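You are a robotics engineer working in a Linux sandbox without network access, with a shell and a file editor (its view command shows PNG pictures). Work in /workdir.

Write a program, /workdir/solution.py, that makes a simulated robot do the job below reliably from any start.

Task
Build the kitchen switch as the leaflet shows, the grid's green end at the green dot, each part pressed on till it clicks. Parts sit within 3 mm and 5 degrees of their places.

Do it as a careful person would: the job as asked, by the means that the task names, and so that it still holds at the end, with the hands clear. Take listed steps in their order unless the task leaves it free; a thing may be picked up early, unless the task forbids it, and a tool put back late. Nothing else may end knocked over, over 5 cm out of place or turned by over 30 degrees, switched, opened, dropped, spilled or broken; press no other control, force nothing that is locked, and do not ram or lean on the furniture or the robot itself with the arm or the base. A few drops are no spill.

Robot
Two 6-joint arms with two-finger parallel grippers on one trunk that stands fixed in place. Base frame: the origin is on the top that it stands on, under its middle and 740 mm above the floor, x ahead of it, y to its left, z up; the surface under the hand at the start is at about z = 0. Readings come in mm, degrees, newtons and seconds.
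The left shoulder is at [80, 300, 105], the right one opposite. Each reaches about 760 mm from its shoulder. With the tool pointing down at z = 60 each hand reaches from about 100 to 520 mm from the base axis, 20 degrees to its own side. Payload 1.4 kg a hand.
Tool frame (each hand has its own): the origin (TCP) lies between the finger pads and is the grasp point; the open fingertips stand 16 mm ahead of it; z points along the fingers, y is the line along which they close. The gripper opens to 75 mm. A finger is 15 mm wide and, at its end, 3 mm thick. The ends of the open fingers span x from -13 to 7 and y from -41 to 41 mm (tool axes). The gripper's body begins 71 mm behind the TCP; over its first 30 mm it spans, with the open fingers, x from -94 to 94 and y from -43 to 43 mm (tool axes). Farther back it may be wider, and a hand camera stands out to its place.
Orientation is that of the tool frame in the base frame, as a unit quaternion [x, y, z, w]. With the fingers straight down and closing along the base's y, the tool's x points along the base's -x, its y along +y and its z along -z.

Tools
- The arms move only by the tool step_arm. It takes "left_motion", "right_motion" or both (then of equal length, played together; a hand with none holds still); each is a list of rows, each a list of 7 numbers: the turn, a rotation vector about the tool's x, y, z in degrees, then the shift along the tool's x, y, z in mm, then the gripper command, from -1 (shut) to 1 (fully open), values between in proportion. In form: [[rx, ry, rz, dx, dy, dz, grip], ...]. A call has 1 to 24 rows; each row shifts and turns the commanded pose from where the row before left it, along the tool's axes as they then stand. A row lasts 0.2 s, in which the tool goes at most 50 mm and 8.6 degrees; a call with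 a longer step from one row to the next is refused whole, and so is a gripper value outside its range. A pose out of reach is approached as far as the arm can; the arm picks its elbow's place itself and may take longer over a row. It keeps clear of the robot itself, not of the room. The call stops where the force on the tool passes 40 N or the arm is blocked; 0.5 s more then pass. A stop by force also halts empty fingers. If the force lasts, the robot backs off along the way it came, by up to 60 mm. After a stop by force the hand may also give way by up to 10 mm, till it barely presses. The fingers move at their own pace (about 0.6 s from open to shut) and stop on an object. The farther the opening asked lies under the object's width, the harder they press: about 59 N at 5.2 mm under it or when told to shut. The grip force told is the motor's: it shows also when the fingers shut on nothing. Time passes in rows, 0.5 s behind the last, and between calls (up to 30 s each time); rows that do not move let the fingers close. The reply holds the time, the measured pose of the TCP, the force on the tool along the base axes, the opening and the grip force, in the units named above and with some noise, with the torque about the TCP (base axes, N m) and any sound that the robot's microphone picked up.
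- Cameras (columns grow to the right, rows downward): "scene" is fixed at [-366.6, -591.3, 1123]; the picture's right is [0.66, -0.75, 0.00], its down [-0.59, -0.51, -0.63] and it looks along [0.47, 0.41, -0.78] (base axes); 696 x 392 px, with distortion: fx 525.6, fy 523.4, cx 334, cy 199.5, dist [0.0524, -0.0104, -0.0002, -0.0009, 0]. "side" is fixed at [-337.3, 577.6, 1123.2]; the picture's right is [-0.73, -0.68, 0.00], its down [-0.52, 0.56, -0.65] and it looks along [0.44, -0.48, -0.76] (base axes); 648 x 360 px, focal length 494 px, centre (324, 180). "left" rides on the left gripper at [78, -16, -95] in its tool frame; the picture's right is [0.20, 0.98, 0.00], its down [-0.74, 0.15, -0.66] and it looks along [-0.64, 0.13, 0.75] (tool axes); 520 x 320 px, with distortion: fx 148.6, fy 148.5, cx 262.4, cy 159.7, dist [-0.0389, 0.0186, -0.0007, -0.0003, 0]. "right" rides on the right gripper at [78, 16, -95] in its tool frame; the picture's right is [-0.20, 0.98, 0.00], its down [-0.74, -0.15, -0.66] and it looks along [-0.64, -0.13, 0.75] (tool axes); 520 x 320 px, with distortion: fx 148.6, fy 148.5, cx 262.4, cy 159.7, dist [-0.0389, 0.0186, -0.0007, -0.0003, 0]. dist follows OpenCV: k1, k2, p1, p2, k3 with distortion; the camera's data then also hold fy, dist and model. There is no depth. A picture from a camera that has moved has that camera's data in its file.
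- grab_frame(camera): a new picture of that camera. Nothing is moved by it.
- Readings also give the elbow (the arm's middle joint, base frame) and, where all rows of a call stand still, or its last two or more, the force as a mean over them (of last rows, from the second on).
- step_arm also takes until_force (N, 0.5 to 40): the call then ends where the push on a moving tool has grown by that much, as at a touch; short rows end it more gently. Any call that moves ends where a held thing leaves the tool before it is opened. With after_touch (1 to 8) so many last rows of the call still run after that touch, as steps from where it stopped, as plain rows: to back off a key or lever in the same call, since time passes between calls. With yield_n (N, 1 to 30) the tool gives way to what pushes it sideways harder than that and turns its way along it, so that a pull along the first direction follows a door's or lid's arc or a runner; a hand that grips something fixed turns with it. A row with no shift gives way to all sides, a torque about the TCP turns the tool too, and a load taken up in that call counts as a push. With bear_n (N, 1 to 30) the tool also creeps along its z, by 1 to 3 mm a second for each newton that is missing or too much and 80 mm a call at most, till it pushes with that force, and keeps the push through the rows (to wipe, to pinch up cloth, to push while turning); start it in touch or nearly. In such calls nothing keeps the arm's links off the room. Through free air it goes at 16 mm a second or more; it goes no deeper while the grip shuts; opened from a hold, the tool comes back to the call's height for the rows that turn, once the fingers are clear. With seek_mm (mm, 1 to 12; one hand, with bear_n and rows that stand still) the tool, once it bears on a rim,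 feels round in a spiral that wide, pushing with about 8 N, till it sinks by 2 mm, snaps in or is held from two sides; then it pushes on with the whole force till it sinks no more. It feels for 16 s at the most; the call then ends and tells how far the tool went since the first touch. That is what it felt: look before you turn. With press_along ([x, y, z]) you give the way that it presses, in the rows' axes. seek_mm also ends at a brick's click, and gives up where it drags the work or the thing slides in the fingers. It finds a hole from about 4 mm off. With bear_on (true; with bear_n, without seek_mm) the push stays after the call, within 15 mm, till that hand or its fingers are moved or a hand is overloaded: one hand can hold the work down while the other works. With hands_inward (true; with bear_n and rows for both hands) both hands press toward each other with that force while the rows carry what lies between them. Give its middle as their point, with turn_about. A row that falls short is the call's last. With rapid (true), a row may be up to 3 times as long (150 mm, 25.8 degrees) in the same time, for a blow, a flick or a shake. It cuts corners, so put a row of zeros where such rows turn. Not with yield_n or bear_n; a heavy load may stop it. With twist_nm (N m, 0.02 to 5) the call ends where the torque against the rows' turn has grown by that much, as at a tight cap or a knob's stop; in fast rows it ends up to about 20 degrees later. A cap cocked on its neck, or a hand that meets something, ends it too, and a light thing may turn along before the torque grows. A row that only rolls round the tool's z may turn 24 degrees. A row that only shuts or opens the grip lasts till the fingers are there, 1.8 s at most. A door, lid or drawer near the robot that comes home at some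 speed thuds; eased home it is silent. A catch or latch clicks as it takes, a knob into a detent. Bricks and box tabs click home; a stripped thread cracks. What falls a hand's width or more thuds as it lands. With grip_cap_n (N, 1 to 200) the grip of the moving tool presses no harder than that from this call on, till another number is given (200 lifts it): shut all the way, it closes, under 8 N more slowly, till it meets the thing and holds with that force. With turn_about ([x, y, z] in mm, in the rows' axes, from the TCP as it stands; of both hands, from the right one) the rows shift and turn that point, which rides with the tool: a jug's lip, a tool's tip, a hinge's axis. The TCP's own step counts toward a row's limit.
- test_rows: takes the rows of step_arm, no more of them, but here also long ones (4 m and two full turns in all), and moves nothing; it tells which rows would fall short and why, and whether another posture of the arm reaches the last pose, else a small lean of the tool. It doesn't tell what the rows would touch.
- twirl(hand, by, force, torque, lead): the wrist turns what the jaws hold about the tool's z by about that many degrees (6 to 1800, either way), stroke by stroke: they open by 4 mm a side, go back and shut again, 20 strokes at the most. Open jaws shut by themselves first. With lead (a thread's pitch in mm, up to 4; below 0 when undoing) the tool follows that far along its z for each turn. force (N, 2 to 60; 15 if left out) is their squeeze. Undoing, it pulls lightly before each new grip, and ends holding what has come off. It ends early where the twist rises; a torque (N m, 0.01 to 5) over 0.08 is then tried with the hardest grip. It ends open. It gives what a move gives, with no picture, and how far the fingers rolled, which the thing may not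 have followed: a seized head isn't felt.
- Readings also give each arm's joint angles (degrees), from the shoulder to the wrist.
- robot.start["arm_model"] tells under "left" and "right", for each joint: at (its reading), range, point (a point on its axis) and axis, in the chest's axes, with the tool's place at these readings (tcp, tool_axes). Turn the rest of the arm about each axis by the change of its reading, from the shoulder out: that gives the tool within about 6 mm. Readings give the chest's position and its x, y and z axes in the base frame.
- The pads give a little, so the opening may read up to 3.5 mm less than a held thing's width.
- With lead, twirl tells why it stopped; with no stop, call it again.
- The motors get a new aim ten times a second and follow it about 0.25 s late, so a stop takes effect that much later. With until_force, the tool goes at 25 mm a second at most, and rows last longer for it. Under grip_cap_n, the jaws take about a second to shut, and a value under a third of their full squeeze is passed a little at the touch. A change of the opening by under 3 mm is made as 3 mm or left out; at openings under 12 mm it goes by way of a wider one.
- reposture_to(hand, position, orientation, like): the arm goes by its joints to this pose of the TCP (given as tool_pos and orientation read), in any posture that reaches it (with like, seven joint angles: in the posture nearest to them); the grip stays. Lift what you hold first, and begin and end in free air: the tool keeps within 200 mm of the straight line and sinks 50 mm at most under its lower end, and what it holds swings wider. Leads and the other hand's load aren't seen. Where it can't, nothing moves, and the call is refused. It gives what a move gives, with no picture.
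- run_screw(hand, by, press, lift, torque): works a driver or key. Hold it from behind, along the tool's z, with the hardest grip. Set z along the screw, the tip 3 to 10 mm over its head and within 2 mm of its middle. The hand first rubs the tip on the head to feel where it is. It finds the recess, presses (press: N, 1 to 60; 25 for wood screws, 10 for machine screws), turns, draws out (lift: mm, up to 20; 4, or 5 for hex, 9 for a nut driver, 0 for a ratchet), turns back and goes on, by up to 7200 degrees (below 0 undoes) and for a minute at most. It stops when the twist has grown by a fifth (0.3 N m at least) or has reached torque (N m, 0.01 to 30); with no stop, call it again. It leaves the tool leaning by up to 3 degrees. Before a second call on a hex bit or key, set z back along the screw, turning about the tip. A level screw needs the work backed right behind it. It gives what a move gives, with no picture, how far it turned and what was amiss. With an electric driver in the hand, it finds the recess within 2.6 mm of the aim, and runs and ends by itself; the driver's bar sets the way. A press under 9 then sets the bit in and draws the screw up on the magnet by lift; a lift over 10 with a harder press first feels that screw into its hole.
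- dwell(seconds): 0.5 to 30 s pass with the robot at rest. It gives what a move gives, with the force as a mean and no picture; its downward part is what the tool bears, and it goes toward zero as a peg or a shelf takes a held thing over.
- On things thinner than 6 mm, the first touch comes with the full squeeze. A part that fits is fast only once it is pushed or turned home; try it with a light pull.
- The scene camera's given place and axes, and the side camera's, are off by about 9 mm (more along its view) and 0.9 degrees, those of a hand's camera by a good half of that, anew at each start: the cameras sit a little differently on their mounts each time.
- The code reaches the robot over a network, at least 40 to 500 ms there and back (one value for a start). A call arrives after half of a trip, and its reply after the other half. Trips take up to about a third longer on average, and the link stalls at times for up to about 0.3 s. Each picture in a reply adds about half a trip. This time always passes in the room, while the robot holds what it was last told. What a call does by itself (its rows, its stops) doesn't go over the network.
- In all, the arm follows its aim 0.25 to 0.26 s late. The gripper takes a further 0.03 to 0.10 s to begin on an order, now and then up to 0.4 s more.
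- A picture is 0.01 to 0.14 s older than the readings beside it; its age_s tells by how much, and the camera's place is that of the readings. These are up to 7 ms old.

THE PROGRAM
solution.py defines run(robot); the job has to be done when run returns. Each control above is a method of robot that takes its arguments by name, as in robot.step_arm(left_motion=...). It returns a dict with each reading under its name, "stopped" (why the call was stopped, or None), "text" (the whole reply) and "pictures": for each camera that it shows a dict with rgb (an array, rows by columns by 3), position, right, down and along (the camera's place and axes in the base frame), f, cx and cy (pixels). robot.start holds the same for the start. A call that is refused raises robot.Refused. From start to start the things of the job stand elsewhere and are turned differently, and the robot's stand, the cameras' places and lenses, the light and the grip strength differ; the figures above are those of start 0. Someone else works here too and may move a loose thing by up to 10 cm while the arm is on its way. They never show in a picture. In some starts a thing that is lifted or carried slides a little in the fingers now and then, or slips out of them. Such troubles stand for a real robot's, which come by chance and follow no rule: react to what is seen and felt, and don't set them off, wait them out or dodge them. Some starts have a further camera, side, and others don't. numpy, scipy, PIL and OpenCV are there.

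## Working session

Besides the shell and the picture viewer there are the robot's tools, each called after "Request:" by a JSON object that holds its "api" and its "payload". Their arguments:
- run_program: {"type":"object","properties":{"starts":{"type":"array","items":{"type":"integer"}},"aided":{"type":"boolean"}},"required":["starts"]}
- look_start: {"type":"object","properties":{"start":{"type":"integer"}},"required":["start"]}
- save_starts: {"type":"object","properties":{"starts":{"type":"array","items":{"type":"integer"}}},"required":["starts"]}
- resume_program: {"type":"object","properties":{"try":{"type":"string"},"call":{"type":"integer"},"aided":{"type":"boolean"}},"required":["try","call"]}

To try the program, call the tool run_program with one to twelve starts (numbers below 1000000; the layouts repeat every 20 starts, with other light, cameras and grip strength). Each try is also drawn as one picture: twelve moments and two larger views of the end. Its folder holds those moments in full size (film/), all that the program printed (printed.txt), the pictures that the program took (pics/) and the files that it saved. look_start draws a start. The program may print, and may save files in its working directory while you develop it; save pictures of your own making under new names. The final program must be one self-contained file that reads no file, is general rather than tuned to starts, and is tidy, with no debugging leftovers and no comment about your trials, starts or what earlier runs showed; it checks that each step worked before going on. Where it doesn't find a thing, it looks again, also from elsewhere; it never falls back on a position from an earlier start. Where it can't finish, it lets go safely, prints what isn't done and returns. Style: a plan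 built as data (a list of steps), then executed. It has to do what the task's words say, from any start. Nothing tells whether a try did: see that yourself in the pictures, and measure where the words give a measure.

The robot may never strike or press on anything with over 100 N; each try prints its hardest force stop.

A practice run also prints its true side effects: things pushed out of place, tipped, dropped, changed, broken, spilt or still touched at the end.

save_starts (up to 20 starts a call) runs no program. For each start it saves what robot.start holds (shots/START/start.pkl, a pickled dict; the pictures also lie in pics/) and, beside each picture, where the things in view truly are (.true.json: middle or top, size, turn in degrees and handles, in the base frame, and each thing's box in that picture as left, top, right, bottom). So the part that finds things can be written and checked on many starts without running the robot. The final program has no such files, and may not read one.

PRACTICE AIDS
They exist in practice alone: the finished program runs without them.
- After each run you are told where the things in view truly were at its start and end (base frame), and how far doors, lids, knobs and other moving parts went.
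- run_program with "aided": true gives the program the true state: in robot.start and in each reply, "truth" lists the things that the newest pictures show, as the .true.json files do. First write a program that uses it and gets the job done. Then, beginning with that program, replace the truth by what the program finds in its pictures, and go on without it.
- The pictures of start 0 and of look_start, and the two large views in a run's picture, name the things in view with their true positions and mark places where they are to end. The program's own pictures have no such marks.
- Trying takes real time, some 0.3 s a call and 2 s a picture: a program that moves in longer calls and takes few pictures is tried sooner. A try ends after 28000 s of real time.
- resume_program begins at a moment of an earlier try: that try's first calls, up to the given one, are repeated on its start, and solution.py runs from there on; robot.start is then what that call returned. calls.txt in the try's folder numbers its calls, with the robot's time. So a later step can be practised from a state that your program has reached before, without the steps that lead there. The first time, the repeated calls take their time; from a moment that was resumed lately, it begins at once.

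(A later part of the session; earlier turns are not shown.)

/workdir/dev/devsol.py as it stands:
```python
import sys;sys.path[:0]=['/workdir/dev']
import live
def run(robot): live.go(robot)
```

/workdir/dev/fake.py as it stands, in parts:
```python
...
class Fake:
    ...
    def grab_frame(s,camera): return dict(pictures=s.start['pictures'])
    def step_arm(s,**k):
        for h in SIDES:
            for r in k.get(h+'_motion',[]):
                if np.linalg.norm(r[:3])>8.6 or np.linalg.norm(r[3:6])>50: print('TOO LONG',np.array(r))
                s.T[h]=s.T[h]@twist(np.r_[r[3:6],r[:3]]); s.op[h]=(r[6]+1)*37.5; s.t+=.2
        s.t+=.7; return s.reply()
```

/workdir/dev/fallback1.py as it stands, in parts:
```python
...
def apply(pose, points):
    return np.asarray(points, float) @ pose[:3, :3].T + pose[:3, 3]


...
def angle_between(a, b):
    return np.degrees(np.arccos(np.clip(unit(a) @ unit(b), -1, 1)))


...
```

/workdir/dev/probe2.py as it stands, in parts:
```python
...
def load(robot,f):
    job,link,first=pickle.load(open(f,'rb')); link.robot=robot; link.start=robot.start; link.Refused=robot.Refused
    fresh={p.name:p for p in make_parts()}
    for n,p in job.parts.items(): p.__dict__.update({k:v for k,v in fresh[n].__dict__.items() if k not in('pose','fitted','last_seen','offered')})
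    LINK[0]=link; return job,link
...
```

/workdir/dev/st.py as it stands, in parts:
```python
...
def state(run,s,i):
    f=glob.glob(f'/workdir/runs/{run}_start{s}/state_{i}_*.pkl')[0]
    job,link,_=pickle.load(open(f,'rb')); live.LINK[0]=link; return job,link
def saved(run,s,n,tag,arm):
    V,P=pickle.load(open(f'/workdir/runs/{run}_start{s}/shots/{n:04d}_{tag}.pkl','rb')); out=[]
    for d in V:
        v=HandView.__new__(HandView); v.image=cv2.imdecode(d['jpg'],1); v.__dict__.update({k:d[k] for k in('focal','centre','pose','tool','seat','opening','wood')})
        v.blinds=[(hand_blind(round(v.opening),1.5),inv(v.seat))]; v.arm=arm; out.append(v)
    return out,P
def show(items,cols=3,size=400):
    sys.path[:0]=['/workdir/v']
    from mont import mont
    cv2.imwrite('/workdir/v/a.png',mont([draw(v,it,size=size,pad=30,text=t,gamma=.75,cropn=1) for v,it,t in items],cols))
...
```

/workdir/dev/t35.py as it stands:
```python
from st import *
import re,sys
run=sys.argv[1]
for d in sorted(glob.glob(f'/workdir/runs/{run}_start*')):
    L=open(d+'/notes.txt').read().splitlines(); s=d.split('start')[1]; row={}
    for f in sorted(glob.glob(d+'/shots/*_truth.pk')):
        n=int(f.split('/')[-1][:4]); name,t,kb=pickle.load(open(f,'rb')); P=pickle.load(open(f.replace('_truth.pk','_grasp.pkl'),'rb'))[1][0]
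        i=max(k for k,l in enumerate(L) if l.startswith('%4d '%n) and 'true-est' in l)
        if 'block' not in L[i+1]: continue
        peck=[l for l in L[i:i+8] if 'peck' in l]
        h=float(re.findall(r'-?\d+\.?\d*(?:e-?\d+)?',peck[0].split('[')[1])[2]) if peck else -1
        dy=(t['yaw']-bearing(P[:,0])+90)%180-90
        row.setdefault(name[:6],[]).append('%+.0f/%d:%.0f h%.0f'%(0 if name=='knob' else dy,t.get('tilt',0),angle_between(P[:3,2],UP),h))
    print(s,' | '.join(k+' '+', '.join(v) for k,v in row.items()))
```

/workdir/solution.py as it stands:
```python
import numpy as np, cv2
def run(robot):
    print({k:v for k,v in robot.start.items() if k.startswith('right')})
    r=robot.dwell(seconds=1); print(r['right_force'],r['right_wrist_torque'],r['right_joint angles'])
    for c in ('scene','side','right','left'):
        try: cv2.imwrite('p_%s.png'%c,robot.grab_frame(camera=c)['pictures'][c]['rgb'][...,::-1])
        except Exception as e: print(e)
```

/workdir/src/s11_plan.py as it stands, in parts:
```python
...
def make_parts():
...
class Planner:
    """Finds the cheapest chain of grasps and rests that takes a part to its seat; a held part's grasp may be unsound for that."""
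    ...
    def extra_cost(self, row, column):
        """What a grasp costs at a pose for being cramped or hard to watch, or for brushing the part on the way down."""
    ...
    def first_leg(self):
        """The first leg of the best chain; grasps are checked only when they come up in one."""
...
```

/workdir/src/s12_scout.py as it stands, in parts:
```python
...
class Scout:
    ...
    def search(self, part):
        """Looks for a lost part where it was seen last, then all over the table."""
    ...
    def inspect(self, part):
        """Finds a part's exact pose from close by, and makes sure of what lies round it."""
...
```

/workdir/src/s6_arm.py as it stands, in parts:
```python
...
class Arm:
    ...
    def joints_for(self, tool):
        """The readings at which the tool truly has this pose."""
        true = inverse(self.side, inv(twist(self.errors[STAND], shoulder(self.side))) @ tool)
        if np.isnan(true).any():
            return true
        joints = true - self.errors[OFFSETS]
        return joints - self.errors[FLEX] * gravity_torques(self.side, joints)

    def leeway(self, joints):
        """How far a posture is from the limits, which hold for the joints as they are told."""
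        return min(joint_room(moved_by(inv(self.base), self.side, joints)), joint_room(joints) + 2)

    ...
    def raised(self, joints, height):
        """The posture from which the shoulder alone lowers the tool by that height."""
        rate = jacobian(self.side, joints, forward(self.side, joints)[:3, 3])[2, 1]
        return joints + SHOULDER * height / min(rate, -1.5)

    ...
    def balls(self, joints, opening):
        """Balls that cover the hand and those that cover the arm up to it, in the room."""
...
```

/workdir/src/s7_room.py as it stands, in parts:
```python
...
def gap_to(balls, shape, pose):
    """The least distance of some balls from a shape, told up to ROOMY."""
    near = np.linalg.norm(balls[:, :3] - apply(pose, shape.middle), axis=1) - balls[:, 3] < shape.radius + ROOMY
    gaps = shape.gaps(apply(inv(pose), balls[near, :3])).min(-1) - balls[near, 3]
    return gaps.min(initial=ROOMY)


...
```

```bash
cd /workdir/dev; cat > t37.py <<'E'
from st import *
import sys
FRESH={p.name:p for p in make_parts()}
for run,s,i in (('029',19,7),('028',0,7),('028',13,8)):
    job,link=state(run,s,i); name=PLAN[i].subject; part=job.parts[name]; part.grasps=FRESH[name].grasps
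    n=min(int(f.split('/')[-1][:4]) for f in glob.glob(f'/workdir/runs/{run}_start{s}/shots/*inspect.pkl') if int(f.split('/')[-1][:4])>link.n+(60 if s==13 else 0))
    V,P=saved(run,s,n,'inspect',job.room.arms[1]); print(run,s,name,n,part.middle,apply(P[0],part.shape.middle)); part.pose=P[0]
    print([l.strip() for l in open(f'/workdir/runs/{run}_start{s}/notes.txt') if (' plan ' in l or 'shove' in l) and int(l.split()[0])>link.n][:1])
    pl=Planner(job.room,job.scout.block,part,[],True); rows=[]
    for c,(arm,g) in enumerate(pl.holds):
        for r in range(pl.count):
            if np.isfinite(pl.costs[r,c]):
                tool=pl.poses[r]@g.pose; q=arm.joints_for(tool)
                if arm.leeway(q)<5: continue
                gaps=[pl.gauges[arm,g.opening](arm.raised(q,h)) for h in (0,6,12,20,30)]
                if min(gaps)>0: rows.append((min(gaps),arm.name[0],g.width,g.opening,'tilt %.0f'%angle_between(tool[:3,2],-UP),np.round(gaps,1),np.round([gap_to(arm.balls(arm.raised(q,h),g.opening)[0],part.shape,pl.poses[r]) for h in (0,6,12,20)],1),'%.2f'%pl.extra_cost(r,c)))
    for r in sorted(rows,key=lambda r:-r[0])[:5]: print('  ',*r[1:])
    try: pl=Planner(job.room,job.scout.block,part,[],True); pl.first_leg(); print('  cost',pl.best[0])
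    except NoWay: print('  noway')
E
python3 t37.py
```

```text
029 19 fuse carrier 715 [ 358.06 -201.73   16.48] [ 358.21 -201.87   16.93]
['715   shove right 180.0 26.45492228118991']
   r 23.7 33.7 tilt 14 [ 0.5  1.1  3.6  9.7 20.2] [4.6 4.5 4.3 8.6] inf
  noway
028 0 fuse carrier 625 [ 419.49 -339.07   16.77] [ 419.73 -339.41   16.35]
['662   plan 4.17 r+12(z9 o33) r+10(z45 o33) r-52(z45 o40) r+25(z52 o40)']
  noway
028 13 knob 791 [517.6  -68.76   7.23] [368.08 -67.58  11.21]
['745   plan 6.35 r+61(z38 o37) r-14(z45 o37) r-45(z45 o37) r+45(z66 o37)']
   r 21.1 31.1 tilt 6 [ 4.8  8.2  9.3 14.4 23.8] [4.5 3.  3.  6.5] 0.00
   l 21.1 31.1 tilt 6 [ 4.7  9.8 11.2 15.9 25.2] [4.6 3.6 4.3 8.5] 0.10
   r 21.1 31.1 tilt 6 [ 4.7 10.4 12.8 17.4 24. ] [4.5 2.9 2.8 6.4] 0.24
   r 21.1 37.6 tilt 6 [ 4.3  7.8  8.9 13.8 23.1] [7.9 6.4 6.1 8.4] 0.00
   l 21.1 37.6 tilt 6 [ 4.3  9.4 10.7 15.4 24.6] [ 8.   7.   7.4 10.5] 0.10
  cost 4.699150006429045
```

```bash
cd /workdir
cp dev/devsol.py solution.py
```

```text
(no output)
```

Request:
{"api": "run_program", "payload": {"starts": [36,39,35,34,30,20,33,22], "aided": true}}

```text
start 36: the program ran to its end; ended at 1688 s after 737 calls; force stops 1, the hardest at 89 N; side effects: none; picture: runs/031_start36/film.png
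truly, at the start (base frame, mm): switch mounting block middle [346.0, -5.0, 23.0], turned 172.0 degrees; switch grid middle [413.0, 183.0, 18.0], turned 138.0 degrees; dimmer module middle [226.0, -364.0, 21.0], turned -24.0 degrees; black switch module middle [333.0, -290.0, 20.0], turned -18.0 degrees; red switch module middle [322.0, -208.0, 20.0], turned 126.0 degrees; fuse module middle [281.0, -280.0, 20.0], turned -172.0 degrees; switch cover plate middle [235.0, 221.0, 16.0], turned 37.0 degrees; fuse carrier middle [416.0, -207.0, 16.0], turned 60.0 degrees; dimmer knob middle [262.0, -212.0, 17.0], turned -142.0 degrees; switch frame board middle [339.0, 240.0, 9.0], turned -94.0 degrees; switch module board middle [328.0, -269.0, 13.0], turned -91.0 degrees; switch leaflet middle [590.0, -30.0, 133.0], turned -90.0 degrees
truly, at the end (base frame, mm): switch mounting block middle [346.0, -5.0, 23.0], turned 172.0 degrees; switch grid middle [346.0, -5.0, 47.0], turned 172.0 degrees; dimmer module middle [383.0, -10.0, 53.0], turned 172.0 degrees; black switch module middle [358.0, -6.0, 49.0], turned 172.0 degrees; red switch module middle [334.0, -3.0, 49.0], turned 172.0 degrees; fuse module middle [310.0, 0.0, 48.0], turned 172.0 degrees; switch cover plate middle [346.0, -5.0, 52.0], turned -7.0 degrees; fuse carrier middle [310.0, 0.0, 64.0], turned 172.0 degrees; dimmer knob middle [383.0, -10.0, 74.0], turned -165.0 degrees; switch module board middle [328.0, -269.0, 13.0], turned -91.0 degrees; switch frame board middle [339.0, 240.0, 9.0], turned -94.0 degrees
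fit cover: the cover doesn't go in
cpu 175 calls 737

start 39: the program ran to its end; ended at 1895 s after 761 calls; force stops 0; side effects: none; picture: runs/031_start39/film.png
truly, at the start (base frame, mm): switch mounting block middle [310.0, 70.0, 23.0], turned -90.0 degrees; switch grid middle [417.0, 365.0, 12.0], turned -157.0 degrees; dimmer module middle [274.0, -99.0, 21.0], turned -108.0 degrees; black switch module middle [229.0, -214.0, 20.0], turned 73.0 degrees; red switch module middle [434.0, -142.0, 20.0], turned 42.0 degrees; fuse module middle [230.0, -291.0, 17.0], turned -79.0 degrees; switch cover plate middle [320.0, 247.0, 16.0], turned 2.0 degrees; fuse carrier middle [358.0, -202.0, 16.0], turned -147.0 degrees; dimmer knob middle [319.0, -244.0, 17.0], turned 134.0 degrees; switch frame board middle [324.0, 340.0, 9.0], turned -89.0 degrees; switch module board middle [330.0, -180.0, 13.0], turned -90.0 degrees; switch leaflet middle [584.0, 19.0, 133.0], turned -93.0 degrees
truly, at the end (base frame, mm): switch mounting block middle [310.0, 70.0, 23.0], turned -90.0 degrees; switch grid middle [310.0, 70.0, 47.0], turned -90.0 degrees; dimmer module middle [310.0, 107.0, 53.0], turned 91.0 degrees; black switch module middle [310.0, 82.0, 49.0], turned -89.0 degrees; red switch module middle [310.0, 58.0, 49.0], turned -90.0 degrees; fuse module middle [310.0, 33.0, 48.0], turned -90.0 degrees; switch cover plate middle [310.0, 70.0, 52.0], turned -90.0 degrees; fuse carrier middle [310.0, 33.0, 64.0], turned -89.0 degrees; dimmer knob middle [310.0, 107.0, 74.0], turned 20.0 degrees; switch frame board middle [324.0, 340.0, 9.0], turned -89.0 degrees; switch module board middle [333.0, -179.0, 13.0], turned -91.0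 degrees
cpu 193 calls 761

start 35: the program ran to its end; ended at 1926 s after 806 calls; force stops 0; side effects: none; picture: runs/031_start35/film.png
truly, at the start (base frame, mm): switch mounting block middle [298.0, 59.0, 23.0], turned -89.0 degrees; switch grid middle [374.0, 264.0, 18.0], turned 28.0 degrees; dimmer module middle [292.0, -223.0, 21.0], turned 130.0 degrees; black switch module middle [333.0, -293.0, 17.0], turned -92.0 degrees; red switch module middle [206.0, -154.0, 18.0], turned 178.0 degrees; fuse module middle [349.0, -106.0, 20.0], turned -70.0 degrees; switch cover plate middle [251.0, 405.0, 16.0], turned 110.0 degrees; fuse carrier middle [225.0, -106.0, 16.0], turned -16.0 degrees; dimmer knob middle [331.0, -159.0, 17.0], turned -15.0 degrees; switch frame board middle [305.0, 340.0, 9.0], turned -99.0 degrees; switch module board middle [322.0, -181.0, 13.0], turned -92.0 degrees; switch leaflet middle [593.0, 74.0, 133.0], turned -90.0 degrees
truly, at the end (base frame, mm): switch mounting block middle [298.0, 59.0, 23.0], turned -89.0 degrees; switch grid middle [298.0, 59.0, 47.0], turned -88.0 degrees; dimmer module middle [297.0, 95.0, 53.0], turned -89.0 degrees; black switch module middle [298.0, 71.0, 49.0], turned -89.0 degrees; red switch module middle [298.0, 46.0, 49.0], turned -89.0 degrees; fuse module middle [299.0, 22.0, 48.0], turned -89.0 degrees; switch cover plate middle [298.0, 59.0, 52.0], turned 91.0 degrees; fuse carrier middle [299.0, 21.0, 64.0], turned -88.0 degrees; dimmer knob middle [297.0, 95.0, 74.0], turned -130.0 degrees; switch frame board middle [303.0, 342.0, 9.0], turned -99.0 degrees; switch module board middle [327.0, -180.0, 13.0], turned -92.0 degrees; switch leaflet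 middle [593.0, 74.0, 133.0], turned -90.0 degrees
fit red switch: the red switch wasn't caught well
fit cover: the cover slipped out of the fingers
cpu 228 calls 806

start 34: the program ran to its end; ended at 1423 s after 613 calls; force stops 0; side effects: none; picture: runs/031_start34/film.png
truly, at the start (base frame, mm): switch mounting block middle [258.0, -55.0, 23.0], turned -6.0 degrees; switch grid middle [346.0, 244.0, 18.0], turned -119.0 degrees; dimmer module middle [253.0, -326.0, 21.0], turned -115.0 degrees; black switch module middle [354.0, -344.0, 20.0], turned -92.0 degrees; red switch module middle [276.0, -430.0, 20.0], turned 36.0 degrees; fuse module middle [266.0, -231.0, 18.0], turned 103.0 degrees; switch cover plate middle [185.0, 181.0, 16.0], turned 179.0 degrees; fuse carrier middle [201.0, -362.0, 16.0], turned -171.0 degrees; dimmer knob middle [358.0, -426.0, 17.0], turned -119.0 degrees; switch frame board middle [268.0, 179.0, 9.0], turned -86.0 degrees; switch module board middle [273.0, -339.0, 13.0], turned -85.0 degrees; switch leaflet middle [530.0, -121.0, 133.0], turned -91.0 degrees
truly, at the end (base frame, mm): switch mounting block middle [258.0, -55.0, 23.0], turned -6.0 degrees; switch grid middle [258.0, -55.0, 47.0], turned -6.0 degrees; dimmer module middle [222.0, -51.0, 53.0], turned 175.0 degrees; black switch module middle [246.0, -54.0, 49.0], turned 174.0 degrees; red switch module middle [270.0, -56.0, 49.0], turned 174.0 degrees; fuse module middle [295.0, -58.0, 48.0], turned 175.0 degrees; switch cover plate middle [258.0, -55.0, 52.0], turned 174.0 degrees; fuse carrier middle [295.0, -58.0, 64.0], turned 173.0 degrees; dimmer knob middle [222.0, -51.0, 74.0], turned -14.0 degrees; switch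 module board middle [273.0, -339.0, 13.0], turned -85.0 degrees; switch frame board middle [268.0, 179.0, 9.0], turned -86.0 degrees; switch leaflet middle [530.0, -121.0, 133.0], turned -91.0 degrees
cpu 163 calls 613

start 30: the program ran to its end; ended at 1741 s after 764 calls; force stops 0; side effects: none; picture: runs/031_start30/film.png
truly, at the start (base frame, mm): switch mounting block middle [346.0, -74.0, 23.0], turned 38.0 degrees; switch grid middle [387.0, 172.0, 17.0], turned -79.0 degrees; dimmer module middle [384.0, -428.0, 18.0], turned -88.0 degrees; black switch module middle [327.0, -313.0, 20.0], turned 118.0 degrees; red switch module middle [278.0, -239.0, 20.0], turned 131.0 degrees; fuse module middle [251.0, -411.0, 20.0], turned -127.0 degrees; switch cover plate middle [252.0, 264.0, 16.0], turned -39.0 degrees; fuse carrier middle [401.0, -302.0, 16.0], turned 177.0 degrees; dimmer knob middle [336.0, -231.0, 17.0], turned -54.0 degrees; switch module board middle [346.0, -324.0, 13.0], turned -82.0 degrees; switch frame board middle [318.0, 207.0, 9.0], turned -96.0 degrees; switch leaflet middle [590.0, -80.0, 133.0], turned -90.0 degrees
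truly, at the end (base frame, mm): switch mounting block middle [346.0, -74.0, 23.0], turned 38.0 degrees; switch grid middle [346.0, -74.0, 47.0], turned 38.0 degrees; dimmer module middle [317.0, -97.0, 53.0], turned -142.0 degrees; black switch module middle [336.0, -82.0, 49.0], turned -142.0 degrees; red switch module middle [356.0, -66.0, 49.0], turned -141.0 degrees; fuse module middle [375.0, -51.0, 48.0], turned -141.0 degrees; switch cover plate middle [346.0, -74.0, 52.0], turned -142.0 degrees; fuse carrier middle [375.0, -51.0, 64.0], turned -141.0 degrees; dimmer knob middle [317.0, -97.0, 74.0], turned 70.0 degrees; switch module board middle [346.0, -324.0, 13.0], turned -82.0 degrees; switch frame board middle [318.0, 207.0, 9.0], turned -96.0 degrees; switch leaflet middle [590.0, -80.0, 133.0], turned -90.0 degrees
fit dimmer: there is no way to take the dimmer
cpu 204 calls 764

start 20: the program ran to its end; ended at 2100 s after 931 calls; force stops 1, the hardest at 42 N; side effects: none; picture: runs/031_start20/film.png
truly, at the start (base frame, mm): switch mounting block middle [295.0, -37.0, 23.0], turned -43.0 degrees; switch grid middle [424.0, 296.0, 17.0], turned -108.0 degrees; dimmer module middle [266.0, -375.0, 21.0], turned 112.0 degrees; black switch module middle [319.0, -360.0, 20.0], turned -7.0 degrees; red switch module middle [227.0, -316.0, 20.0], turned -164.0 degrees; fuse module middle [436.0, -293.0, 20.0], turned -44.0 degrees; switch cover plate middle [263.0, 181.0, 16.0], turned -4.0 degrees; fuse carrier middle [418.0, -340.0, 16.0], turned -111.0 degrees; dimmer knob middle [397.0, -390.0, 12.0], turned -150.0 degrees; switch module board middle [330.0, -280.0, 13.0], turned -90.0 degrees; switch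 frame board middle [340.0, 233.0, 9.0], turned -87.0 degrees; switch leaflet middle [583.0, -17.0, 133.0], turned -91.0 degrees
truly, at the end (base frame, mm): switch mounting block middle [295.0, -37.0, 23.0], turned -43.0 degrees; switch grid middle [295.0, -37.0, 47.0], turned -42.0 degrees; dimmer module middle [268.0, -12.0, 53.0], turned 138.0 degrees; black switch module middle [286.0, -29.0, 49.0], turned -43.0 degrees; red switch module middle [304.0, -45.0, 49.0], turned 137.0 degrees; fuse module middle [322.0, -62.0, 48.0], turned 137.0 degrees; switch cover plate middle [295.0, -37.0, 52.0], turned -42.0 degrees; fuse carrier middle [322.0, -62.0, 64.0], turned -43.0 degrees; dimmer knob middle [268.0, -12.0, 75.0], turned 101.0 degrees; switch module board middle [330.0, -280.0, 13.0], turned -90.0 degrees; switch frame board middle [340.0, 233.0, 9.0], turned -87.0 degrees
fit dimmer: the dimmer slipped out of the fingers
fit red switch: the red switch is no longer where it was
fit fuse carrier: the fuse carrier doesn't go in
cpu 231 calls 931

start 33: the program ran to its end; ended at 2149 s after 834 calls; force stops 0; side effects: none; picture: runs/031_start33/film.png
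truly, at the start (base frame, mm): switch mounting block middle [258.0, 47.0, 23.0], turned -164.0 degrees; switch grid middle [396.0, 324.0, 19.0], turned -96.0 degrees; dimmer module middle [313.0, -242.0, 21.0], turned 28.0 degrees; black switch module middle [237.0, -107.0, 20.0], turned -92.0 degrees; red switch module middle [315.0, -181.0, 20.0], turned -66.0 degrees; fuse module middle [416.0, -294.0, 16.0], turned -87.0 degrees; switch cover plate middle [265.0, 348.0, 16.0], turned -13.0 degrees; fuse carrier middle [240.0, -153.0, 16.0], turned 7.0 degrees; dimmer knob middle [368.0, -68.0, 10.0], turned -171.0 degrees; switch frame board middle [346.0, 330.0, 9.0], turned -96.0 degrees; switch module board middle [320.0, -185.0, 13.0], turned -87.0 degrees; switch leaflet middle [603.0, 123.0, 133.0], turned -91.0 degrees
truly, at the end (base frame, mm): switch mounting block middle [258.0, 47.0, 23.0], turned -164.0 degrees; switch grid middle [258.0, 47.0, 47.0], turned -165.0 degrees; dimmer module middle [293.0, 57.0, 53.0], turned -164.0 degrees; black switch module middle [270.0, 51.0, 49.0], turned 16.0 degrees; red switch module middle [246.0, 44.0, 49.0], turned -165.0 degrees; fuse module middle [222.0, 38.0, 48.0], turned 16.0 degrees; switch cover plate middle [258.0, 47.0, 52.0], turned -164.0 degrees; fuse carrier middle [222.0, 38.0, 64.0], turned 17.0 degrees; dimmer knob middle [293.0, 57.0, 74.0], turned -120.0 degrees; switch frame board middle [344.0, 330.0, 9.0], turned -97.0 degrees; switch module board middle [320.0, -185.0, 13.0], turned -87.0 degrees; switch leaflet middle [603.0, 123.0, 133.0], turned -91.0 degrees
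cpu 216 calls 834

start 22: the program ran to its end; ended at 2043 s after 796 calls; force stops 0; side effects: none; picture: runs/031_start22/film.png
truly, at the start (base frame, mm): switch mounting block middle [346.0, 111.0, 23.0], turned -9.0 degrees; switch grid middle [418.0, 374.0, 17.0], turned -92.0 degrees; dimmer module middle [264.0, -121.0, 21.0], turned 62.0 degrees; black switch module middle [235.0, -271.0, 20.0], turned 15.0 degrees; red switch module middle [405.0, -124.0, 20.0], turned -98.0 degrees; fuse module middle [426.0, -209.0, 20.0], turned 163.0 degrees; switch cover plate middle [248.0, 391.0, 16.0], turned 141.0 degrees; fuse carrier middle [376.0, -278.0, 16.0], turned 87.0 degrees; dimmer knob middle [279.0, -235.0, 17.0], turned 158.0 degrees; switch frame board middle [331.0, 344.0, 9.0], turned -77.0 degrees; switch module board middle [333.0, -192.0, 13.0], turned -94.0 degrees; switch leaflet middle [594.0, 55.0, 133.0], turned -91.0 degrees
truly, at the end (base frame, mm): switch mounting block middle [346.0, 111.0, 23.0], turned -9.0 degrees; switch grid middle [346.0, 111.0, 47.0], turned -9.0 degrees; dimmer module middle [310.0, 117.0, 53.0], turned 171.0 degrees; black switch module middle [334.0, 113.0, 49.0], turned 171.0 degrees; red switch module middle [358.0, 109.0, 49.0], turned 171.0 degrees; fuse module middle [382.0, 105.0, 48.0], turned 171.0 degrees; switch cover plate middle [346.0, 111.0, 52.0], turned 171.0 degrees; fuse carrier middle [382.0, 105.0, 64.0], turned 170.0 degrees; dimmer knob middle [310.0, 117.0, 74.0], turned 2.0 degrees; switch frame board middle [331.0, 344.0, 9.0], turned -77.0 degrees; switch module board middle [333.0, -192.0, 13.0], turned -94.0 degrees
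fit fuse carrier: the fuse carrier doesn't go in
cpu 194 calls 796
```

```bash
cd /workdir; dev/sum 031 130 14; n=$(grep "passed its limit" runs/031_start36/notes.txt | awk '{print $1}'); dev/n 031 36 $((n-22)) $((n+14)) "slip\?" | cut -c1-190
```

```text
== 031_start20: fit red switch: the red switch is no longer where it was|fit fuse carrier: the fuse carrier doesn't go in|cpu 231 calls 931|
 200 >> stopped in row 5 (right hand): the held thing left the tool; the commanded pose is now the measured one
 201 TROUBLE the dimmer slipped out of the fingers
 410 TROUBLE the red switch is no longer where it was
 716 SLID
 786 TROUBLE the fuse carrier doesn't go in
 817 SLID
 867 >> stopped in row 4 (right hand): the force on the tool passed its limit at 42 N (the readings are from after the stop); t
0 125 176 318 372 515 594 648 880 929 
== 031_start22: fit fuse carrier: the fuse carrier doesn't go in|cpu 194 calls 796|
 670 TROUBLE the fuse carrier doesn't go in
0 125 176 232 319 405 489 535 740 794 
== 031_start30: fit dimmer: there is no way to take the dimmer|cpu 204 calls 764|
 279 TROUBLE there is no way to take the dimmer
 544 SLID
0 123 192 288 369 454 517 630 712 763 
== 031_start33: cpu 216 calls 834|
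 307 MOVED red switch module [315.0, -181.0, 20.0] [396.0, -168.0, 20.0] -66.0 -65.0
0 129 222 304 415 496 586 653 740 833 
== 031_start34: cpu 163 calls 613|
0 127 178 257 335 393 442 505 554 611 
== 031_start35: fit red switch: the red switch wasn't caught well|fit cover: the cover slipped out of the fingers|cpu 228 calls 806|
 148 SLID
 378 TROUBLE the red switch wasn't caught well
 421 MOVED fuse carrier [229.0, -106.0, 16.0] [233.0, -104.0, 16.0] -16.0 -21.0
 614 >> stopped in row 7 (left hand): the held thing left the tool; the commanded pose is now the measured one
 615 TROUBLE the cover slipped out of the fingers
0 127 177 261 347 509 593 694 750 804 
== 031_start36: fit cover: the cover doesn't go in|cpu 175 calls 737|
 568 TROUBLE the cover doesn't go in
 621 >> stopped in row 1 (left hand): the force on the tool passed its limit at 89 N (the readings are from after the stop); th
0 125 178 259 313 395 477 634 686 736 
== 031_start39: cpu 193 calls 761|
 309 MOVED red switch module [434.0, -142.0, 20.0] [438.0, -143.0, 20.0] 42.0 41.0
 313 MOVED dimmer knob [321.0, -243.0, 17.0] [309.0, -163.0, 17.0] 133.0 131.0
 314 MOVED dimmer knob [309.0, -163.0, 17.0] [308.0, -155.0, 17.0] 131.0 131.0
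 588 SLID
0 126 220 280 369 477 568 624 700 759 
 599 grasp 0.36 0.91 [0.09 0.03 -0.14 -0.25 -0.11 -0.49] 57.2
 599 true-est(tool) [0.01 0.42 -1.71] in tool [-26.64 0.46 13.56] down [0.03 0.1 0.99]
 599 plan 0.50 l-6(z38 o74) l+0(z45 o74)
 601 grasp 0.36 0.91 [0.03 0.08 -0.29 -0.53 0.47 -0.57] 57.2
 601 true-est(tool) [0.01 0.17 -0.54] in tool [-26.58 0.25 14.87] down [0.05 0.04 1.]
 601 block 0.37 [1.18 0.99 -0.21 0.24 -0.27 -0.04]
 605 land 4 0.48
 606 peck 0.0 0.0 [-1.13 -0.23 4.2 0.07 0.84 -0.26] lead [0.06 3.01 -0.68 -0.2 0.1 0.35]
 607 slid [0.02 -0.84 4.55 -0.67 -0.17 -0.08] lead [0.32 1.07 -0.69 -0.23 0.59 0.56]
 608 push 6 [319.17 -1.63 69.71] [-0.3 0.9 7.5]
 614 block 0.27 [1.02 0.17 -0.25 -0.28 -0.16 -0.11]
 614 stands 0.46 0.75 [-0.52 0.57 6.82 0.17 6.28 -0.03]
 614 land 0 0.50
 615 touch [-1.08 -0.85 -6.4 0.5 -0.44 -0.14] lead [0.16 3.02 -0.34 -0.8 0.11 0.33]
 616 push 8 [346.12 -4.93 79.54] [-2.6 2.1 9.3]
 617 push 14 [345.98 -4.93 78.76] [-0.6 0.1 15.]
 618 push 20 [345.87 -4.87 77.71] [-0.3 -0.3 21.1]
 619 push 26 [344.92 -3.88 74.29] [-0.8 -1.3 26.1]
 620 push 32 [344.83 -3.52 70.55] [-0.2 -1.1 33.]
 621 >> heard: snap
 621 >> stopped in row 1 (left hand): the force on the tool passed its limit at 89 N (the readings are from after the stop); the commanded pose is now the measured one
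 623 pressed [-0.31 -0.38 -1.42 0.1 -0.12 0.4]
 634 refind block 0.46 [0.14 -0.2 -0.13 -0.1 -0.04 0.09]
 634 recognised cover 0.22 (([346.53, -3.37, 51.37]), 0)
 634 HOME? cover 0.22 0.2 -0.4 0.6 True 1
 634 STEP fit fuse carrier
```

```bash
cd /workdir; cat > dev/snaps.py <<'E'
import glob,re,sys
for run in sys.argv[1:]:
  for d in sorted(glob.glob(f'/workdir/runs/{run}_start*')):
    out=[];f=0;st='';h=''
    for l in open(d+'/notes.txt'):
        if 'STEP' in l: st=l.split()[3][:2]+(l.split()[4][:1] if len(l.split())>4 else '')
        if ' stands ' in l and '[' in l: v=re.findall(r'-?\d+\.?\d*(?:e-?\d+)?',l.split('[')[1]); h='/%.0f'%max(abs(float(v[3])),abs(float(v[4]))); f=0
        if ' touch ' in l: f=0
        m=re.search(r'push (\d+) .*\] \[(.*)\]',l)
        if m: f=float(m.group(2).split()[-1])
        if 'heard' in l and 'snap' in l: out.append('%s %.0f%s'%(st,f,h if st in('co','gr') else '')); h=''
        m=re.search(r'limit at (\d+)',l)
        if m: out.append('STOP'+m.group(1))
    print(d.split('/')[-1][:3],d.split('start')[1],', '.join(out))
E
python3 dev/snaps.py 028 029 031
```

```text
028 0 gr 13/2, di 13, bls 24, STOP42, res 19, fum 19, co 15/1, fuc 12, kn 14
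028 13 gr 14/2, di 14, bls 14, res 19, fum 15, co 14/2, fuc 12, kn 9
028 18 gr 16/0, di 13, bls 14, res 12, fum 14, co 13/3, fuc 14, kn 22
028 4 gr 14/1, di 15, bls 19, res 14, fum 15, co 14/0, fuc 10, kn 9
028 5 gr 16/1, di 14, bls 21, res 15, fum 15, co 13/1
028 6 gr 16/1, di 19, bls 14, res 14, fum 18, co 14/2, fuc 12, kn 8
028 9 gr 14/1, di 13, bls 16, res 19, fum 13, co 16/1, fuc 12, kn 14
029 11 gr 15/0, di 17, bls 20, res 16, fum 20, co 15/3, fuc 12, kn 9
029 14 gr 13/1, di 16, bls 19, res 18, fum 20, co 14/0, fuc 8, kn 19
029 15 gr 14/1, di 16, bls 20, res 17, fum 20, co 13/3, fuc 8, kn 7
029 16 gr 15/1, di 17, bls 14, res 24, fum 15, co 15/1, fuc 20
029 17 gr 16/1, di 14, bls 20, res 20, fum 20, co 20/2, fuc 9, kn 16
029 19 gr 15/4, di 14, bls 20, res 20, STOP40, fum 15, co 14/1, fuc 13, kn 10
029 5 gr 14/1, di 12, bls 18, res 23, fum 19, co 16/1, fuc 11, kn 8
031 20 gr 15/1, di 14, bls 17, res 20, fum 14, co 15/3, fuc 12, STOP42, kn 15
031 22 gr 14/1, di 14, bls 14, res 14, fum 14, co 15/1, fuc 14, kn 8
031 30 gr 17/0, di 18, bls 14, res 18, fum 14, co 14/0, fuc 14, kn 17
031 33 gr 15/1, di 16, bls 14, res 19, fum 14, co 14/1, fuc 13, kn 10
031 34 gr 14/0, di 14, bls 13, res 20, fum 14, co 16/1, fuc 9, kn 14
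031 35 gr 15/1, di 14, bls 14, res 13, fum 17, co 14/5, fuc 8, kn 15
031 36 gr 15/0, di 14, bls 15, res 20, fum 14, co 33/6, STOP89, fuc 9, kn 15
031 39 gr 14/1, di 15, bls 14, res 15, fum 13, co 15/1, fuc 14, kn 13
```

```bash
cd /workdir; cat > dev/snaps2.py <<'E'
import glob,re,sys,collections,numpy as np
seat={'grid':45+8,'dimmer':53+13.3,'black':53+15.8,'red':53+15.8,'fuse module':66.3,'cover':58.6,'fuse carrier':74.5,'knob':81.9}
R=collections.defaultdict(lambda:collections.defaultdict(list))
for run in sys.argv[1:]:
  for d in sorted(glob.glob(f'/workdir/runs/{run}_start*')):
    on=False
    for l in open(d+'/notes.txt'):
        if 'STEP fit' in l: st=l.split('fit ')[1].strip().replace(' switch','')
        if ' touch ' in l: on=True
        if 'heard' in l or 'pressed' in l: on=False
        m=re.search(r'push (\d+) \[(.*)\] \[(.*)\]',l)
        if m and on: R[st][int(m.group(1))].append(float(m.group(2).split()[2])-15.5-seat[st])
for st in R: print(st,'  '.join('%dN n%d %.1f/%.1f/%.1f'%(f,len(v),min(v),np.median(v),max(v)) for f,v in sorted(R[st].items())))
E
python3 dev/snaps2.py 028 029 031; dev/n 031 36 478 598 "slip\?|land|descend|push |spot|block|true-est" | cut -c1-110
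```

```text
grid 8N n22 -0.2/1.2/2.4  14N n22 -1.5/0.4/1.2
dimmer 8N n22 7.2/8.0/9.2  14N n22 5.0/6.3/7.7  20N n7 0.4/1.6/5.7
black 8N n22 6.9/8.6/9.3  14N n22 5.1/7.3/8.2  20N n12 1.7/5.3/6.5  26N n1 2.5/2.5/2.5
red 8N n22 7.5/8.5/13.4  14N n22 5.4/6.9/8.2  20N n15 0.4/5.2/6.4  26N n2 1.2/2.3/3.4
fuse module 8N n22 7.0/8.0/8.9  14N n22 4.8/6.4/7.7  20N n8 0.1/5.1/5.9
cover 8N n22 0.5/1.5/5.4  14N n22 -1.3/0.4/4.7  20N n2 -0.2/1.7/3.6  26N n1 0.2/0.2/0.2  32N n1 -3.6/-3.6/-3.6
fuse carrier 8N n22 1.2/5.7/7.0  14N n15 0.7/3.3/4.9  20N n2 0.1/1.1/2.1  26N n1 -4.7/-4.7/-4.7  32N n1 -5.7/-5.7/-5.7  38N n1 -6.2/-6.2/-6.2
knob 8N n20 -0.4/1.7/2.8  14N n11 -1.1/1.0/2.3  20N n2 -0.8/-0.4/0.0
 487 recognised cover 0.49 (([236.09, 221.03, 16.75]), 1)
 487 HOME? cover 0.49 250.5 -35.1 45.4 False 0
 487 plan 1.00 l+0(z10 o74) l+0(z45 o74)
 497 miss [0.05 1.03 1.34]
 498 opening 57.2 58.4
 500 grasp 0.36 0.91 [0.44 -0. 0.05 0.66 -0.35 -0.64] 57.2
 500 plan 0.50 l-14(z38 o74) l+0(z45 o74)
 502 grasp 0.30 0.91 [0.53 0.12 0.14 -1.22 -0.53 -0.44] 57.2
 512 peck 0.0 0.0 [-0.55 0.27 8.87 -0.74 0.18 0.07] lead [0.01 3.63 -0.81 -0.11 0.06 0.15]
 515 pushed 0 [-0.51 -0.07 9.74 -0.8 0.07 0.02]
 517 grasp 0.33 0.91 [0.51 0.18 0.17 -1.23 -0.7 -0.46] 57.2
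 522 peck 0.0 0.0 [-0.47 0.67 8.28 -0.53 0.11 0.1] lead [0.02 3.35 -0.31 -0.49 -0.07 0.13]
 525 pushed 0 [-0.7 0.63 9.68 -0.53 0.12 0.09]
 527 grasp 0.36 0.91 [0.5 0.17 0.14 -1.3 -0.81 -0.46] 57.2
 533 peck 0.9 0.0 [0.94 0.34 8.78 -0.91 0.03 -0.12] lead [0.08 3.64 -0.85 -0.13 0.08 0.32]
 536 pushed 0 [0.94 0.2 9.74 -0.96 -0.03 -0.16]
 538 grasp 0.41 0.91 [0.54 0.16 0.19 -1.26 -1.22 -0.47] 57.2
 542 peck -0.8 0.7 [-0.68 0.8 8.2 -0.7 0.12 -0.15] lead [0.1 3.39 -0.46 -0.23 0.16 0.26]
 545 pushed 0 [-1.23 0.87 9.27 -0.63 0.2 -0.16]
 547 grasp 0.47 0.91 [0.6 0.17 0.25 -1.29 -1.58 -0.45] 57.2
 552 peck 0.1 -1.3 [-0.57 -1.43 9.12 -0.32 0.43 -0.04] lead [-0.04 3.72 -0.75 -0.27 0.11 0.23]
 555 pushed 0 [-0.55 -1.25 10.31 -0.29 0.33 -0.05]
 557 grasp 0.44 0.91 [0.6 0.16 0.16 -1.35 -1.79 -0.44] 57.2
 564 peck 0.9 1.2 [0.27 1.21 8.64 0.01 -0.05 0.04] lead [0.01 3.64 -1. -0.14 0.1 0.24]
 567 pushed 0 [0.26 1.59 9.89 0.1 -0.04 0.04]
 568 TROUBLE the cover doesn't go in
 568 STEP fit cover
 568 plan 1.87 l+0(z66 o74) l+1(z0 o74) l+0(z0 o74) l+0(z45 o74)
 570 grasp 0.43 0.92 [0.58 0.21 0.07 0.5 -2.28 -0.35] 57.2
 571 put down [-1.34 -0.98 -1.32 1.73 -0.01 0.25] -1.3163633239781447
 586 recognised cover 0.51 (([167.93, -99.53, 7.22]), 1)
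 586 HOME? cover 0.51 202.9 -44.6 8.4 False 0
 586 plan 1.10 l+0(z0 o74) l+0(z45 o74)
 596 miss [-0.46 -0.11 1.68]
 597 opening 57.2 58.4
```

```bash
cd /workdir; dev/n 031 20 700 880 "slip\?|land|descend|push [36]|spot|block|miss|opening|HOME|recognised" | cut -c1-100 | sed -E 's/lead.*//' | awk 'NR<=14 || NR>44'; echo; dev/n 031 22 590 730 "slip\?|land|descend|push [36]|spot|block|miss|opening|HOME|recognised|true-est|grasp" | cut -c1-100| sed -E 's/lead.*//'; cd dev; python3 t35.py 031 | grep -o "^[0-9]* \|fuse c.*"
```

```text
 702 plan 2.16 r-47(z11 o40) r+33(z52 o40)
 713 grasp 0.22 0.54 [0.1 0.02 -0.08 -0.05 -0.06 0.03] 23.0
 713 true-est(tool) [0.49 1.87 0.84] in tool [-2.77 1.89 23.22] down [0.71 0.19 0.68]
 713 plan 0.94 r-47(z55 o40) r+32(z52 o40)
 716 grasp 0.12 0.55 [-0.36 0.24 0.41 -0.22 -0.51 0.24] 23.0
 716 SLID
 716 true-est(tool) [-0.71 -0.86 3.8] in tool [-2.18 -0.04 21.97] down [-0.52 0.12 0.85]
 729 peck 0.0 0.0 [1.3 1.88 16.13 -0.87 2.56 0.7] 
 732 pushed 0 [2.14 1.82 17.01 -0.95 2.62 0.99]
 734 grasp 0.26 0.59 [-0.05 -0.03 0.19 -0.05 0.32 -0.33] 22.6
 734 true-est(tool) [-0.39 -1.18 4.41] in tool [-1.71 -0.39 22.47] down [-0.66 0.07 0.75]
 739 peck 0.0 0.0 [0.58 0.67 16.07 -0.92 4.47 0.96] 
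 742 pushed 0 [1.43 0.88 17. -1.04 4.76 1.32]
 744 grasp 0.26 0.59 [-0.02 0.02 0.11 -0.07 0.19 -0.31] 22.6
 836 stands 0.31 1.00 [1.09 -0.43 9.51 5.34 9.07 -1.5]
 838 touch [-0.45 -0.15 -7.19 1.8 0.53 -0.93] 
 839 push 8 [318.21 -58.56 97.] [-1.7 0.1 7.9]
 840 push 14 [318.07 -58.84 94.14] [-1.9 0.3 12.5]
 841 >> heard: snap
 842 pressed [-1.92 -0.06 -1.34 0.95 0.17 -1.05]
 857 stands 0.28 0.81 [1.17 -0.61 2.25 3. 1.73 -1.55]
 860 touch [1.12 0.29 -1.24 0.31 0.52 0.33] 
 861 push 8 [320.06 -59.99 91.16] [-1.6 -0.1 9.7]
 862 push 14 [319.74 -59.84 90.67] [1.5 0.4 14.9]
 863 push 20 [319.46 -60.14 90.06] [-1.2 -0.8 21.4]
 864 push 26 [318.43 -61.85 85.33] [0.5 0.6 26.6]
 867 >> stopped in row 4 (right hand): the force on the tool passed its limit at 42 N (the readings 
 869 pressed [0.54 0.26 -1.48 0.2 0.61 0.21]
 880 STEP fit knob

 594 peck 0.0 0.0 [1.26 -0.57 13.98 -1.25 3.23 0.3] 
 597 pushed 0 [0.93 -1.02 14.17 -1.33 3.54 0.32]
 603 peck 0.0 0.0 [0.86 1.07 12.12 -0.13 2.34 0.47] 
 606 pushed 0 [1.47 0.25 10.25 -0.39 2.15 0.56]
 610 pushed 4 [2.51 0.7 10.5 -1.19 6.45 0.16]
 614 pushed -4 [6.89 -0.72 14.42 -0.9 -3.48 0.89]
 619 peck 0.9 0.0 [-0.36 0.11 11.09 0.21 -0.18 0.74] 
 622 pushed 0 [-0.45 0.42 10.53 0.23 -0.21 0.73]
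 626 pushed 4 [1.07 0.02 10.74 0.14 3.69 0.67]
 630 pushed -4 [4.12 -1.12 14.57 -0.24 -5.25 1.25]
 638 peck -0.8 0.7 [0. -0.81 11.34 0.53 -3.42 0.26] 
 641 pushed 0 [0.04 -0.76 10.97 0.55 -3.51 0.25]
 645 pushed 4 [5.59 -3.26 14.34 -0.37 -0.07 0.54]
 653 peck 0.1 -1.3 [0.64 0.55 10.97 1.85 2.15 0.23] 
 656 pushed 0 [1.35 0.42 10.39 1.86 2.06 0.3]
 660 pushed 4 [5.17 -1.61 14.52 1.13 6.09 0.66]
 666 peck 0.9 1.2 [0.01 -1.64 13.08 0.22 1.56 0.27] 
 669 pushed 0 [-0.21 -1.75 13.88 0.07 1.73 0.22]
 670 TROUBLE the fuse carrier doesn't go in
 670 STEP fit fuse carrier
 670 plan 3.97 r+39(z90 o40) r-43(z45 o40) r-52(z45 o40) r+25(z52 o40)
 675 put down [0.04 -1.24 0.72 -0.09 0.09 -0.87] 0.2061031595872933
 688 plan 2.94 r-53(z46 o40) r+25(z52 o40)
 702 plan 1.73 r-55(z90 o40) r+25(z52 o40)
 709 peck 0.0 0.0 [1.11 1.03 10.2 0.18 2.86 0.12] 
 712 pushed 0 [1.21 0.77 9.3 0.24 2.85 0.15]
 713 slid [-0.65 1.21 8.59 -0.03 1.25 -0.13] 
 722 stands 0.29 0.83 [-1.03 -0.28 7.35 0.58 -2.3 0.45]
 725 touch [0.37 0.58 -6.04 1.11 -0.6 0.6] 
 726 push 8 [383.97 105.75 94.94] [-1. 0.7 8.7]
 727 push 14 [384.16 105.66 93.2] [-1.1 -0.3 14.2]
 728 >> heard: snap
 729 pressed [-0.39 1.2 -1.11 0.89 0.04 0.58]
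20 
fuse c -3/8:11 h16, -2/11:5 h16, -2/13:6 h17, -2/10:4 h16, -2/10:5 h16, -1/12:5 h17, +1/6:6 h9
22 
fuse c -1/5:4 h14, +0/7:5 h12, -1/4:4 h11, -1/4:6 h11, -1/4:3 h11, -0/9:6 h13, -1/5:5 h10
30 
fuse c +0/6:5 h9
33 
fuse c +1/6:5 h8
34 
fuse c -1/5:5 h9
35 
fuse c +1/4:5 h10
36 
fuse c -0/8:4 h7
39 
fuse c +1/4:4 h9
```

```bash
cd /workdir/dev; cat > t38.py <<'E'
from st import *
items=[]
for run,s,i,n in (('031',20,7,713),('031',20,7,716),('031',20,7,817),('029',17,7,601),('031',22,7,599),('031',22,7,705)):
    job,link=state(run,s,i); arm=job.room.arms[1]
    n=min((int(f.split('/')[-1][:4]) for f in glob.glob(f'/workdir/runs/{run}_start{s}/shots/*grasp.pkl')),key=lambda k:abs(k-n))
    V,P=saved(run,s,n,'grasp',arm); name,t,kb=pickle.load(open(f'/workdir/runs/{run}_start{s}/shots/{n:04d}_truth.pk','rb'))
    items+=[(V[0],[(CARRIER,V[0].tool@kb)],f'{s} {n} prior'),(V[0],[(CARRIER,P[0])],f'{s} {n} fit')]
show(items,4,295)
E
python3 t38.py; grep -E "HOME" ../runs/031_start20/notes.txt | tail -5
```

```text
 802   HOME? fuse carrier 0.37 73.7 -13.0 86.7 False 0
 853   HOME? fuse carrier 0.45 1.7 3.5 3.2 True 1
 880   HOME? fuse carrier 0.47 0.5 -0.2 0.5 True 2
 889   HOME? knob 0.41 396.4 -60.3 30.3 False 0
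 929   HOME? knob 0.36 0.3 -0.0 0.7 True 1
```

View /workdir/v/a.png

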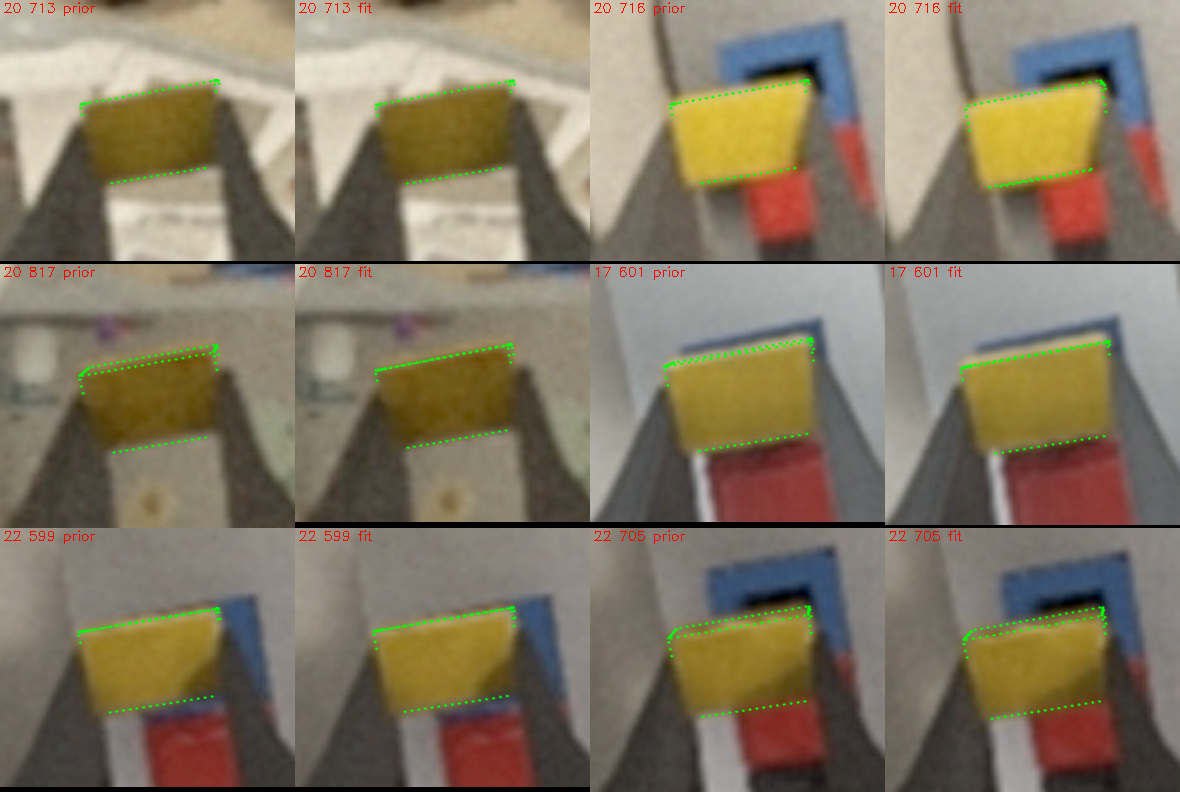

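```bash
cd /workdir; cat > solution.py <<'E'
import numpy as np, cv2
from scipy.spatial.transform import Rotation as R
def run(robot):
    s=robot.start; h='left' if s['left_finger_force']>20 else 'right'
    down=R.from_quat(s[h+'_orientation']).inv().apply([0,0,-1]); print(h,s[h+'_tool_pos'],s[h+'_force'],s['t'])
    r=robot.step_arm(**{h+'_motion':[[0,0,0,0,0,0,-1]]*2},bear_n=6,seek_mm=3,press_along=down.tolist())
    print([l for l in r['text'].splitlines() if not l.startswith(('left','right','chest'))],r[h+'_tool_pos'],r[h+'_force'])
    r=robot.dwell(seconds=0.5); print(r[h+'_tool_pos'],r[h+'_force'])
    r=robot.grab_frame(camera=h); print([(t['name'],t['centre'],t['yaw'],t.get('tilt')) for t in r['truth'] if 'cover' in t['name'] or 'carrier' in t['name']])
E
```

```text
(no output)
```

Request:
{"api": "resume_program", "payload": {"try": "031_start36", "call": 512, "aided": true}}

```text
start 36: the program ran to its end; ended at 1223 s after 3 calls; force stops 0; side effects: grid cover is still touched; picture: runs/032_start36/film.png
truly, at the start (base frame, mm): switch mounting block middle [346.0, -5.0, 23.0], turned 172.0 degrees; switch grid middle [413.0, 183.0, 18.0], turned 138.0 degrees; dimmer module middle [226.0, -364.0, 21.0], turned -24.0 degrees; black switch module middle [333.0, -290.0, 20.0], turned -18.0 degrees; red switch module middle [322.0, -208.0, 20.0], turned 126.0 degrees; fuse module middle [281.0, -280.0, 20.0], turned -172.0 degrees; switch cover plate middle [235.0, 221.0, 16.0], turned 37.0 degrees; fuse carrier middle [416.0, -207.0, 16.0], turned 60.0 degrees; dimmer knob middle [262.0, -212.0, 17.0], turned -142.0 degrees; switch frame board middle [339.0, 240.0, 9.0], turned -94.0 degrees; switch module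 board middle [328.0, -269.0, 13.0], turned -91.0 degrees; switch leaflet middle [590.0, -30.0, 133.0], turned -90.0 degrees
truly, at the end (base frame, mm): switch mounting block middle [346.0, -5.0, 23.0], turned 172.0 degrees; switch grid middle [346.0, -5.0, 47.0], turned 172.0 degrees; dimmer module middle [383.0, -10.0, 53.0], turned 172.0 degrees; black switch module middle [358.0, -6.0, 49.0], turned 172.0 degrees; red switch module middle [334.0, -3.0, 49.0], turned 172.0 degrees; fuse module middle [310.0, 0.0, 48.0], turned 172.0 degrees; switch cover plate middle [345.0, -4.0, 62.0], turned -8.0 degrees; fuse carrier middle [416.0, -207.0, 16.0], turned 60.0 degrees; dimmer knob middle [262.0, -212.0, 17.0], turned -142.0 degrees; switch leaflet middle [590.0, -30.0, 133.0], turned -90.0 degrees; switch module board middle [328.0, -269.0, 13.0], turned -91.0 degrees; switch frame board middle [339.0, 240.0, 9.0], turned -94.0 degrees
left [341.0, -9.5, 79.3] [-0.3, 1.0, 6.8] 1204.8
['t: 1221.6', 'the left tool went since the first touch: [-0.2, -0.1, -1.0]'] [342.0, -7.1, 78.4] [-2.8, 1.8, 3.9]
[342.1, -7.1, 78.4] [-3.2, 1.1, 3.4]
[('switch cover plate', [345.0, -4.0, 62.0], -8.0, 2), ('fuse carrier', [416.0, -207.0, 16.0], 60.0, 77)]
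```

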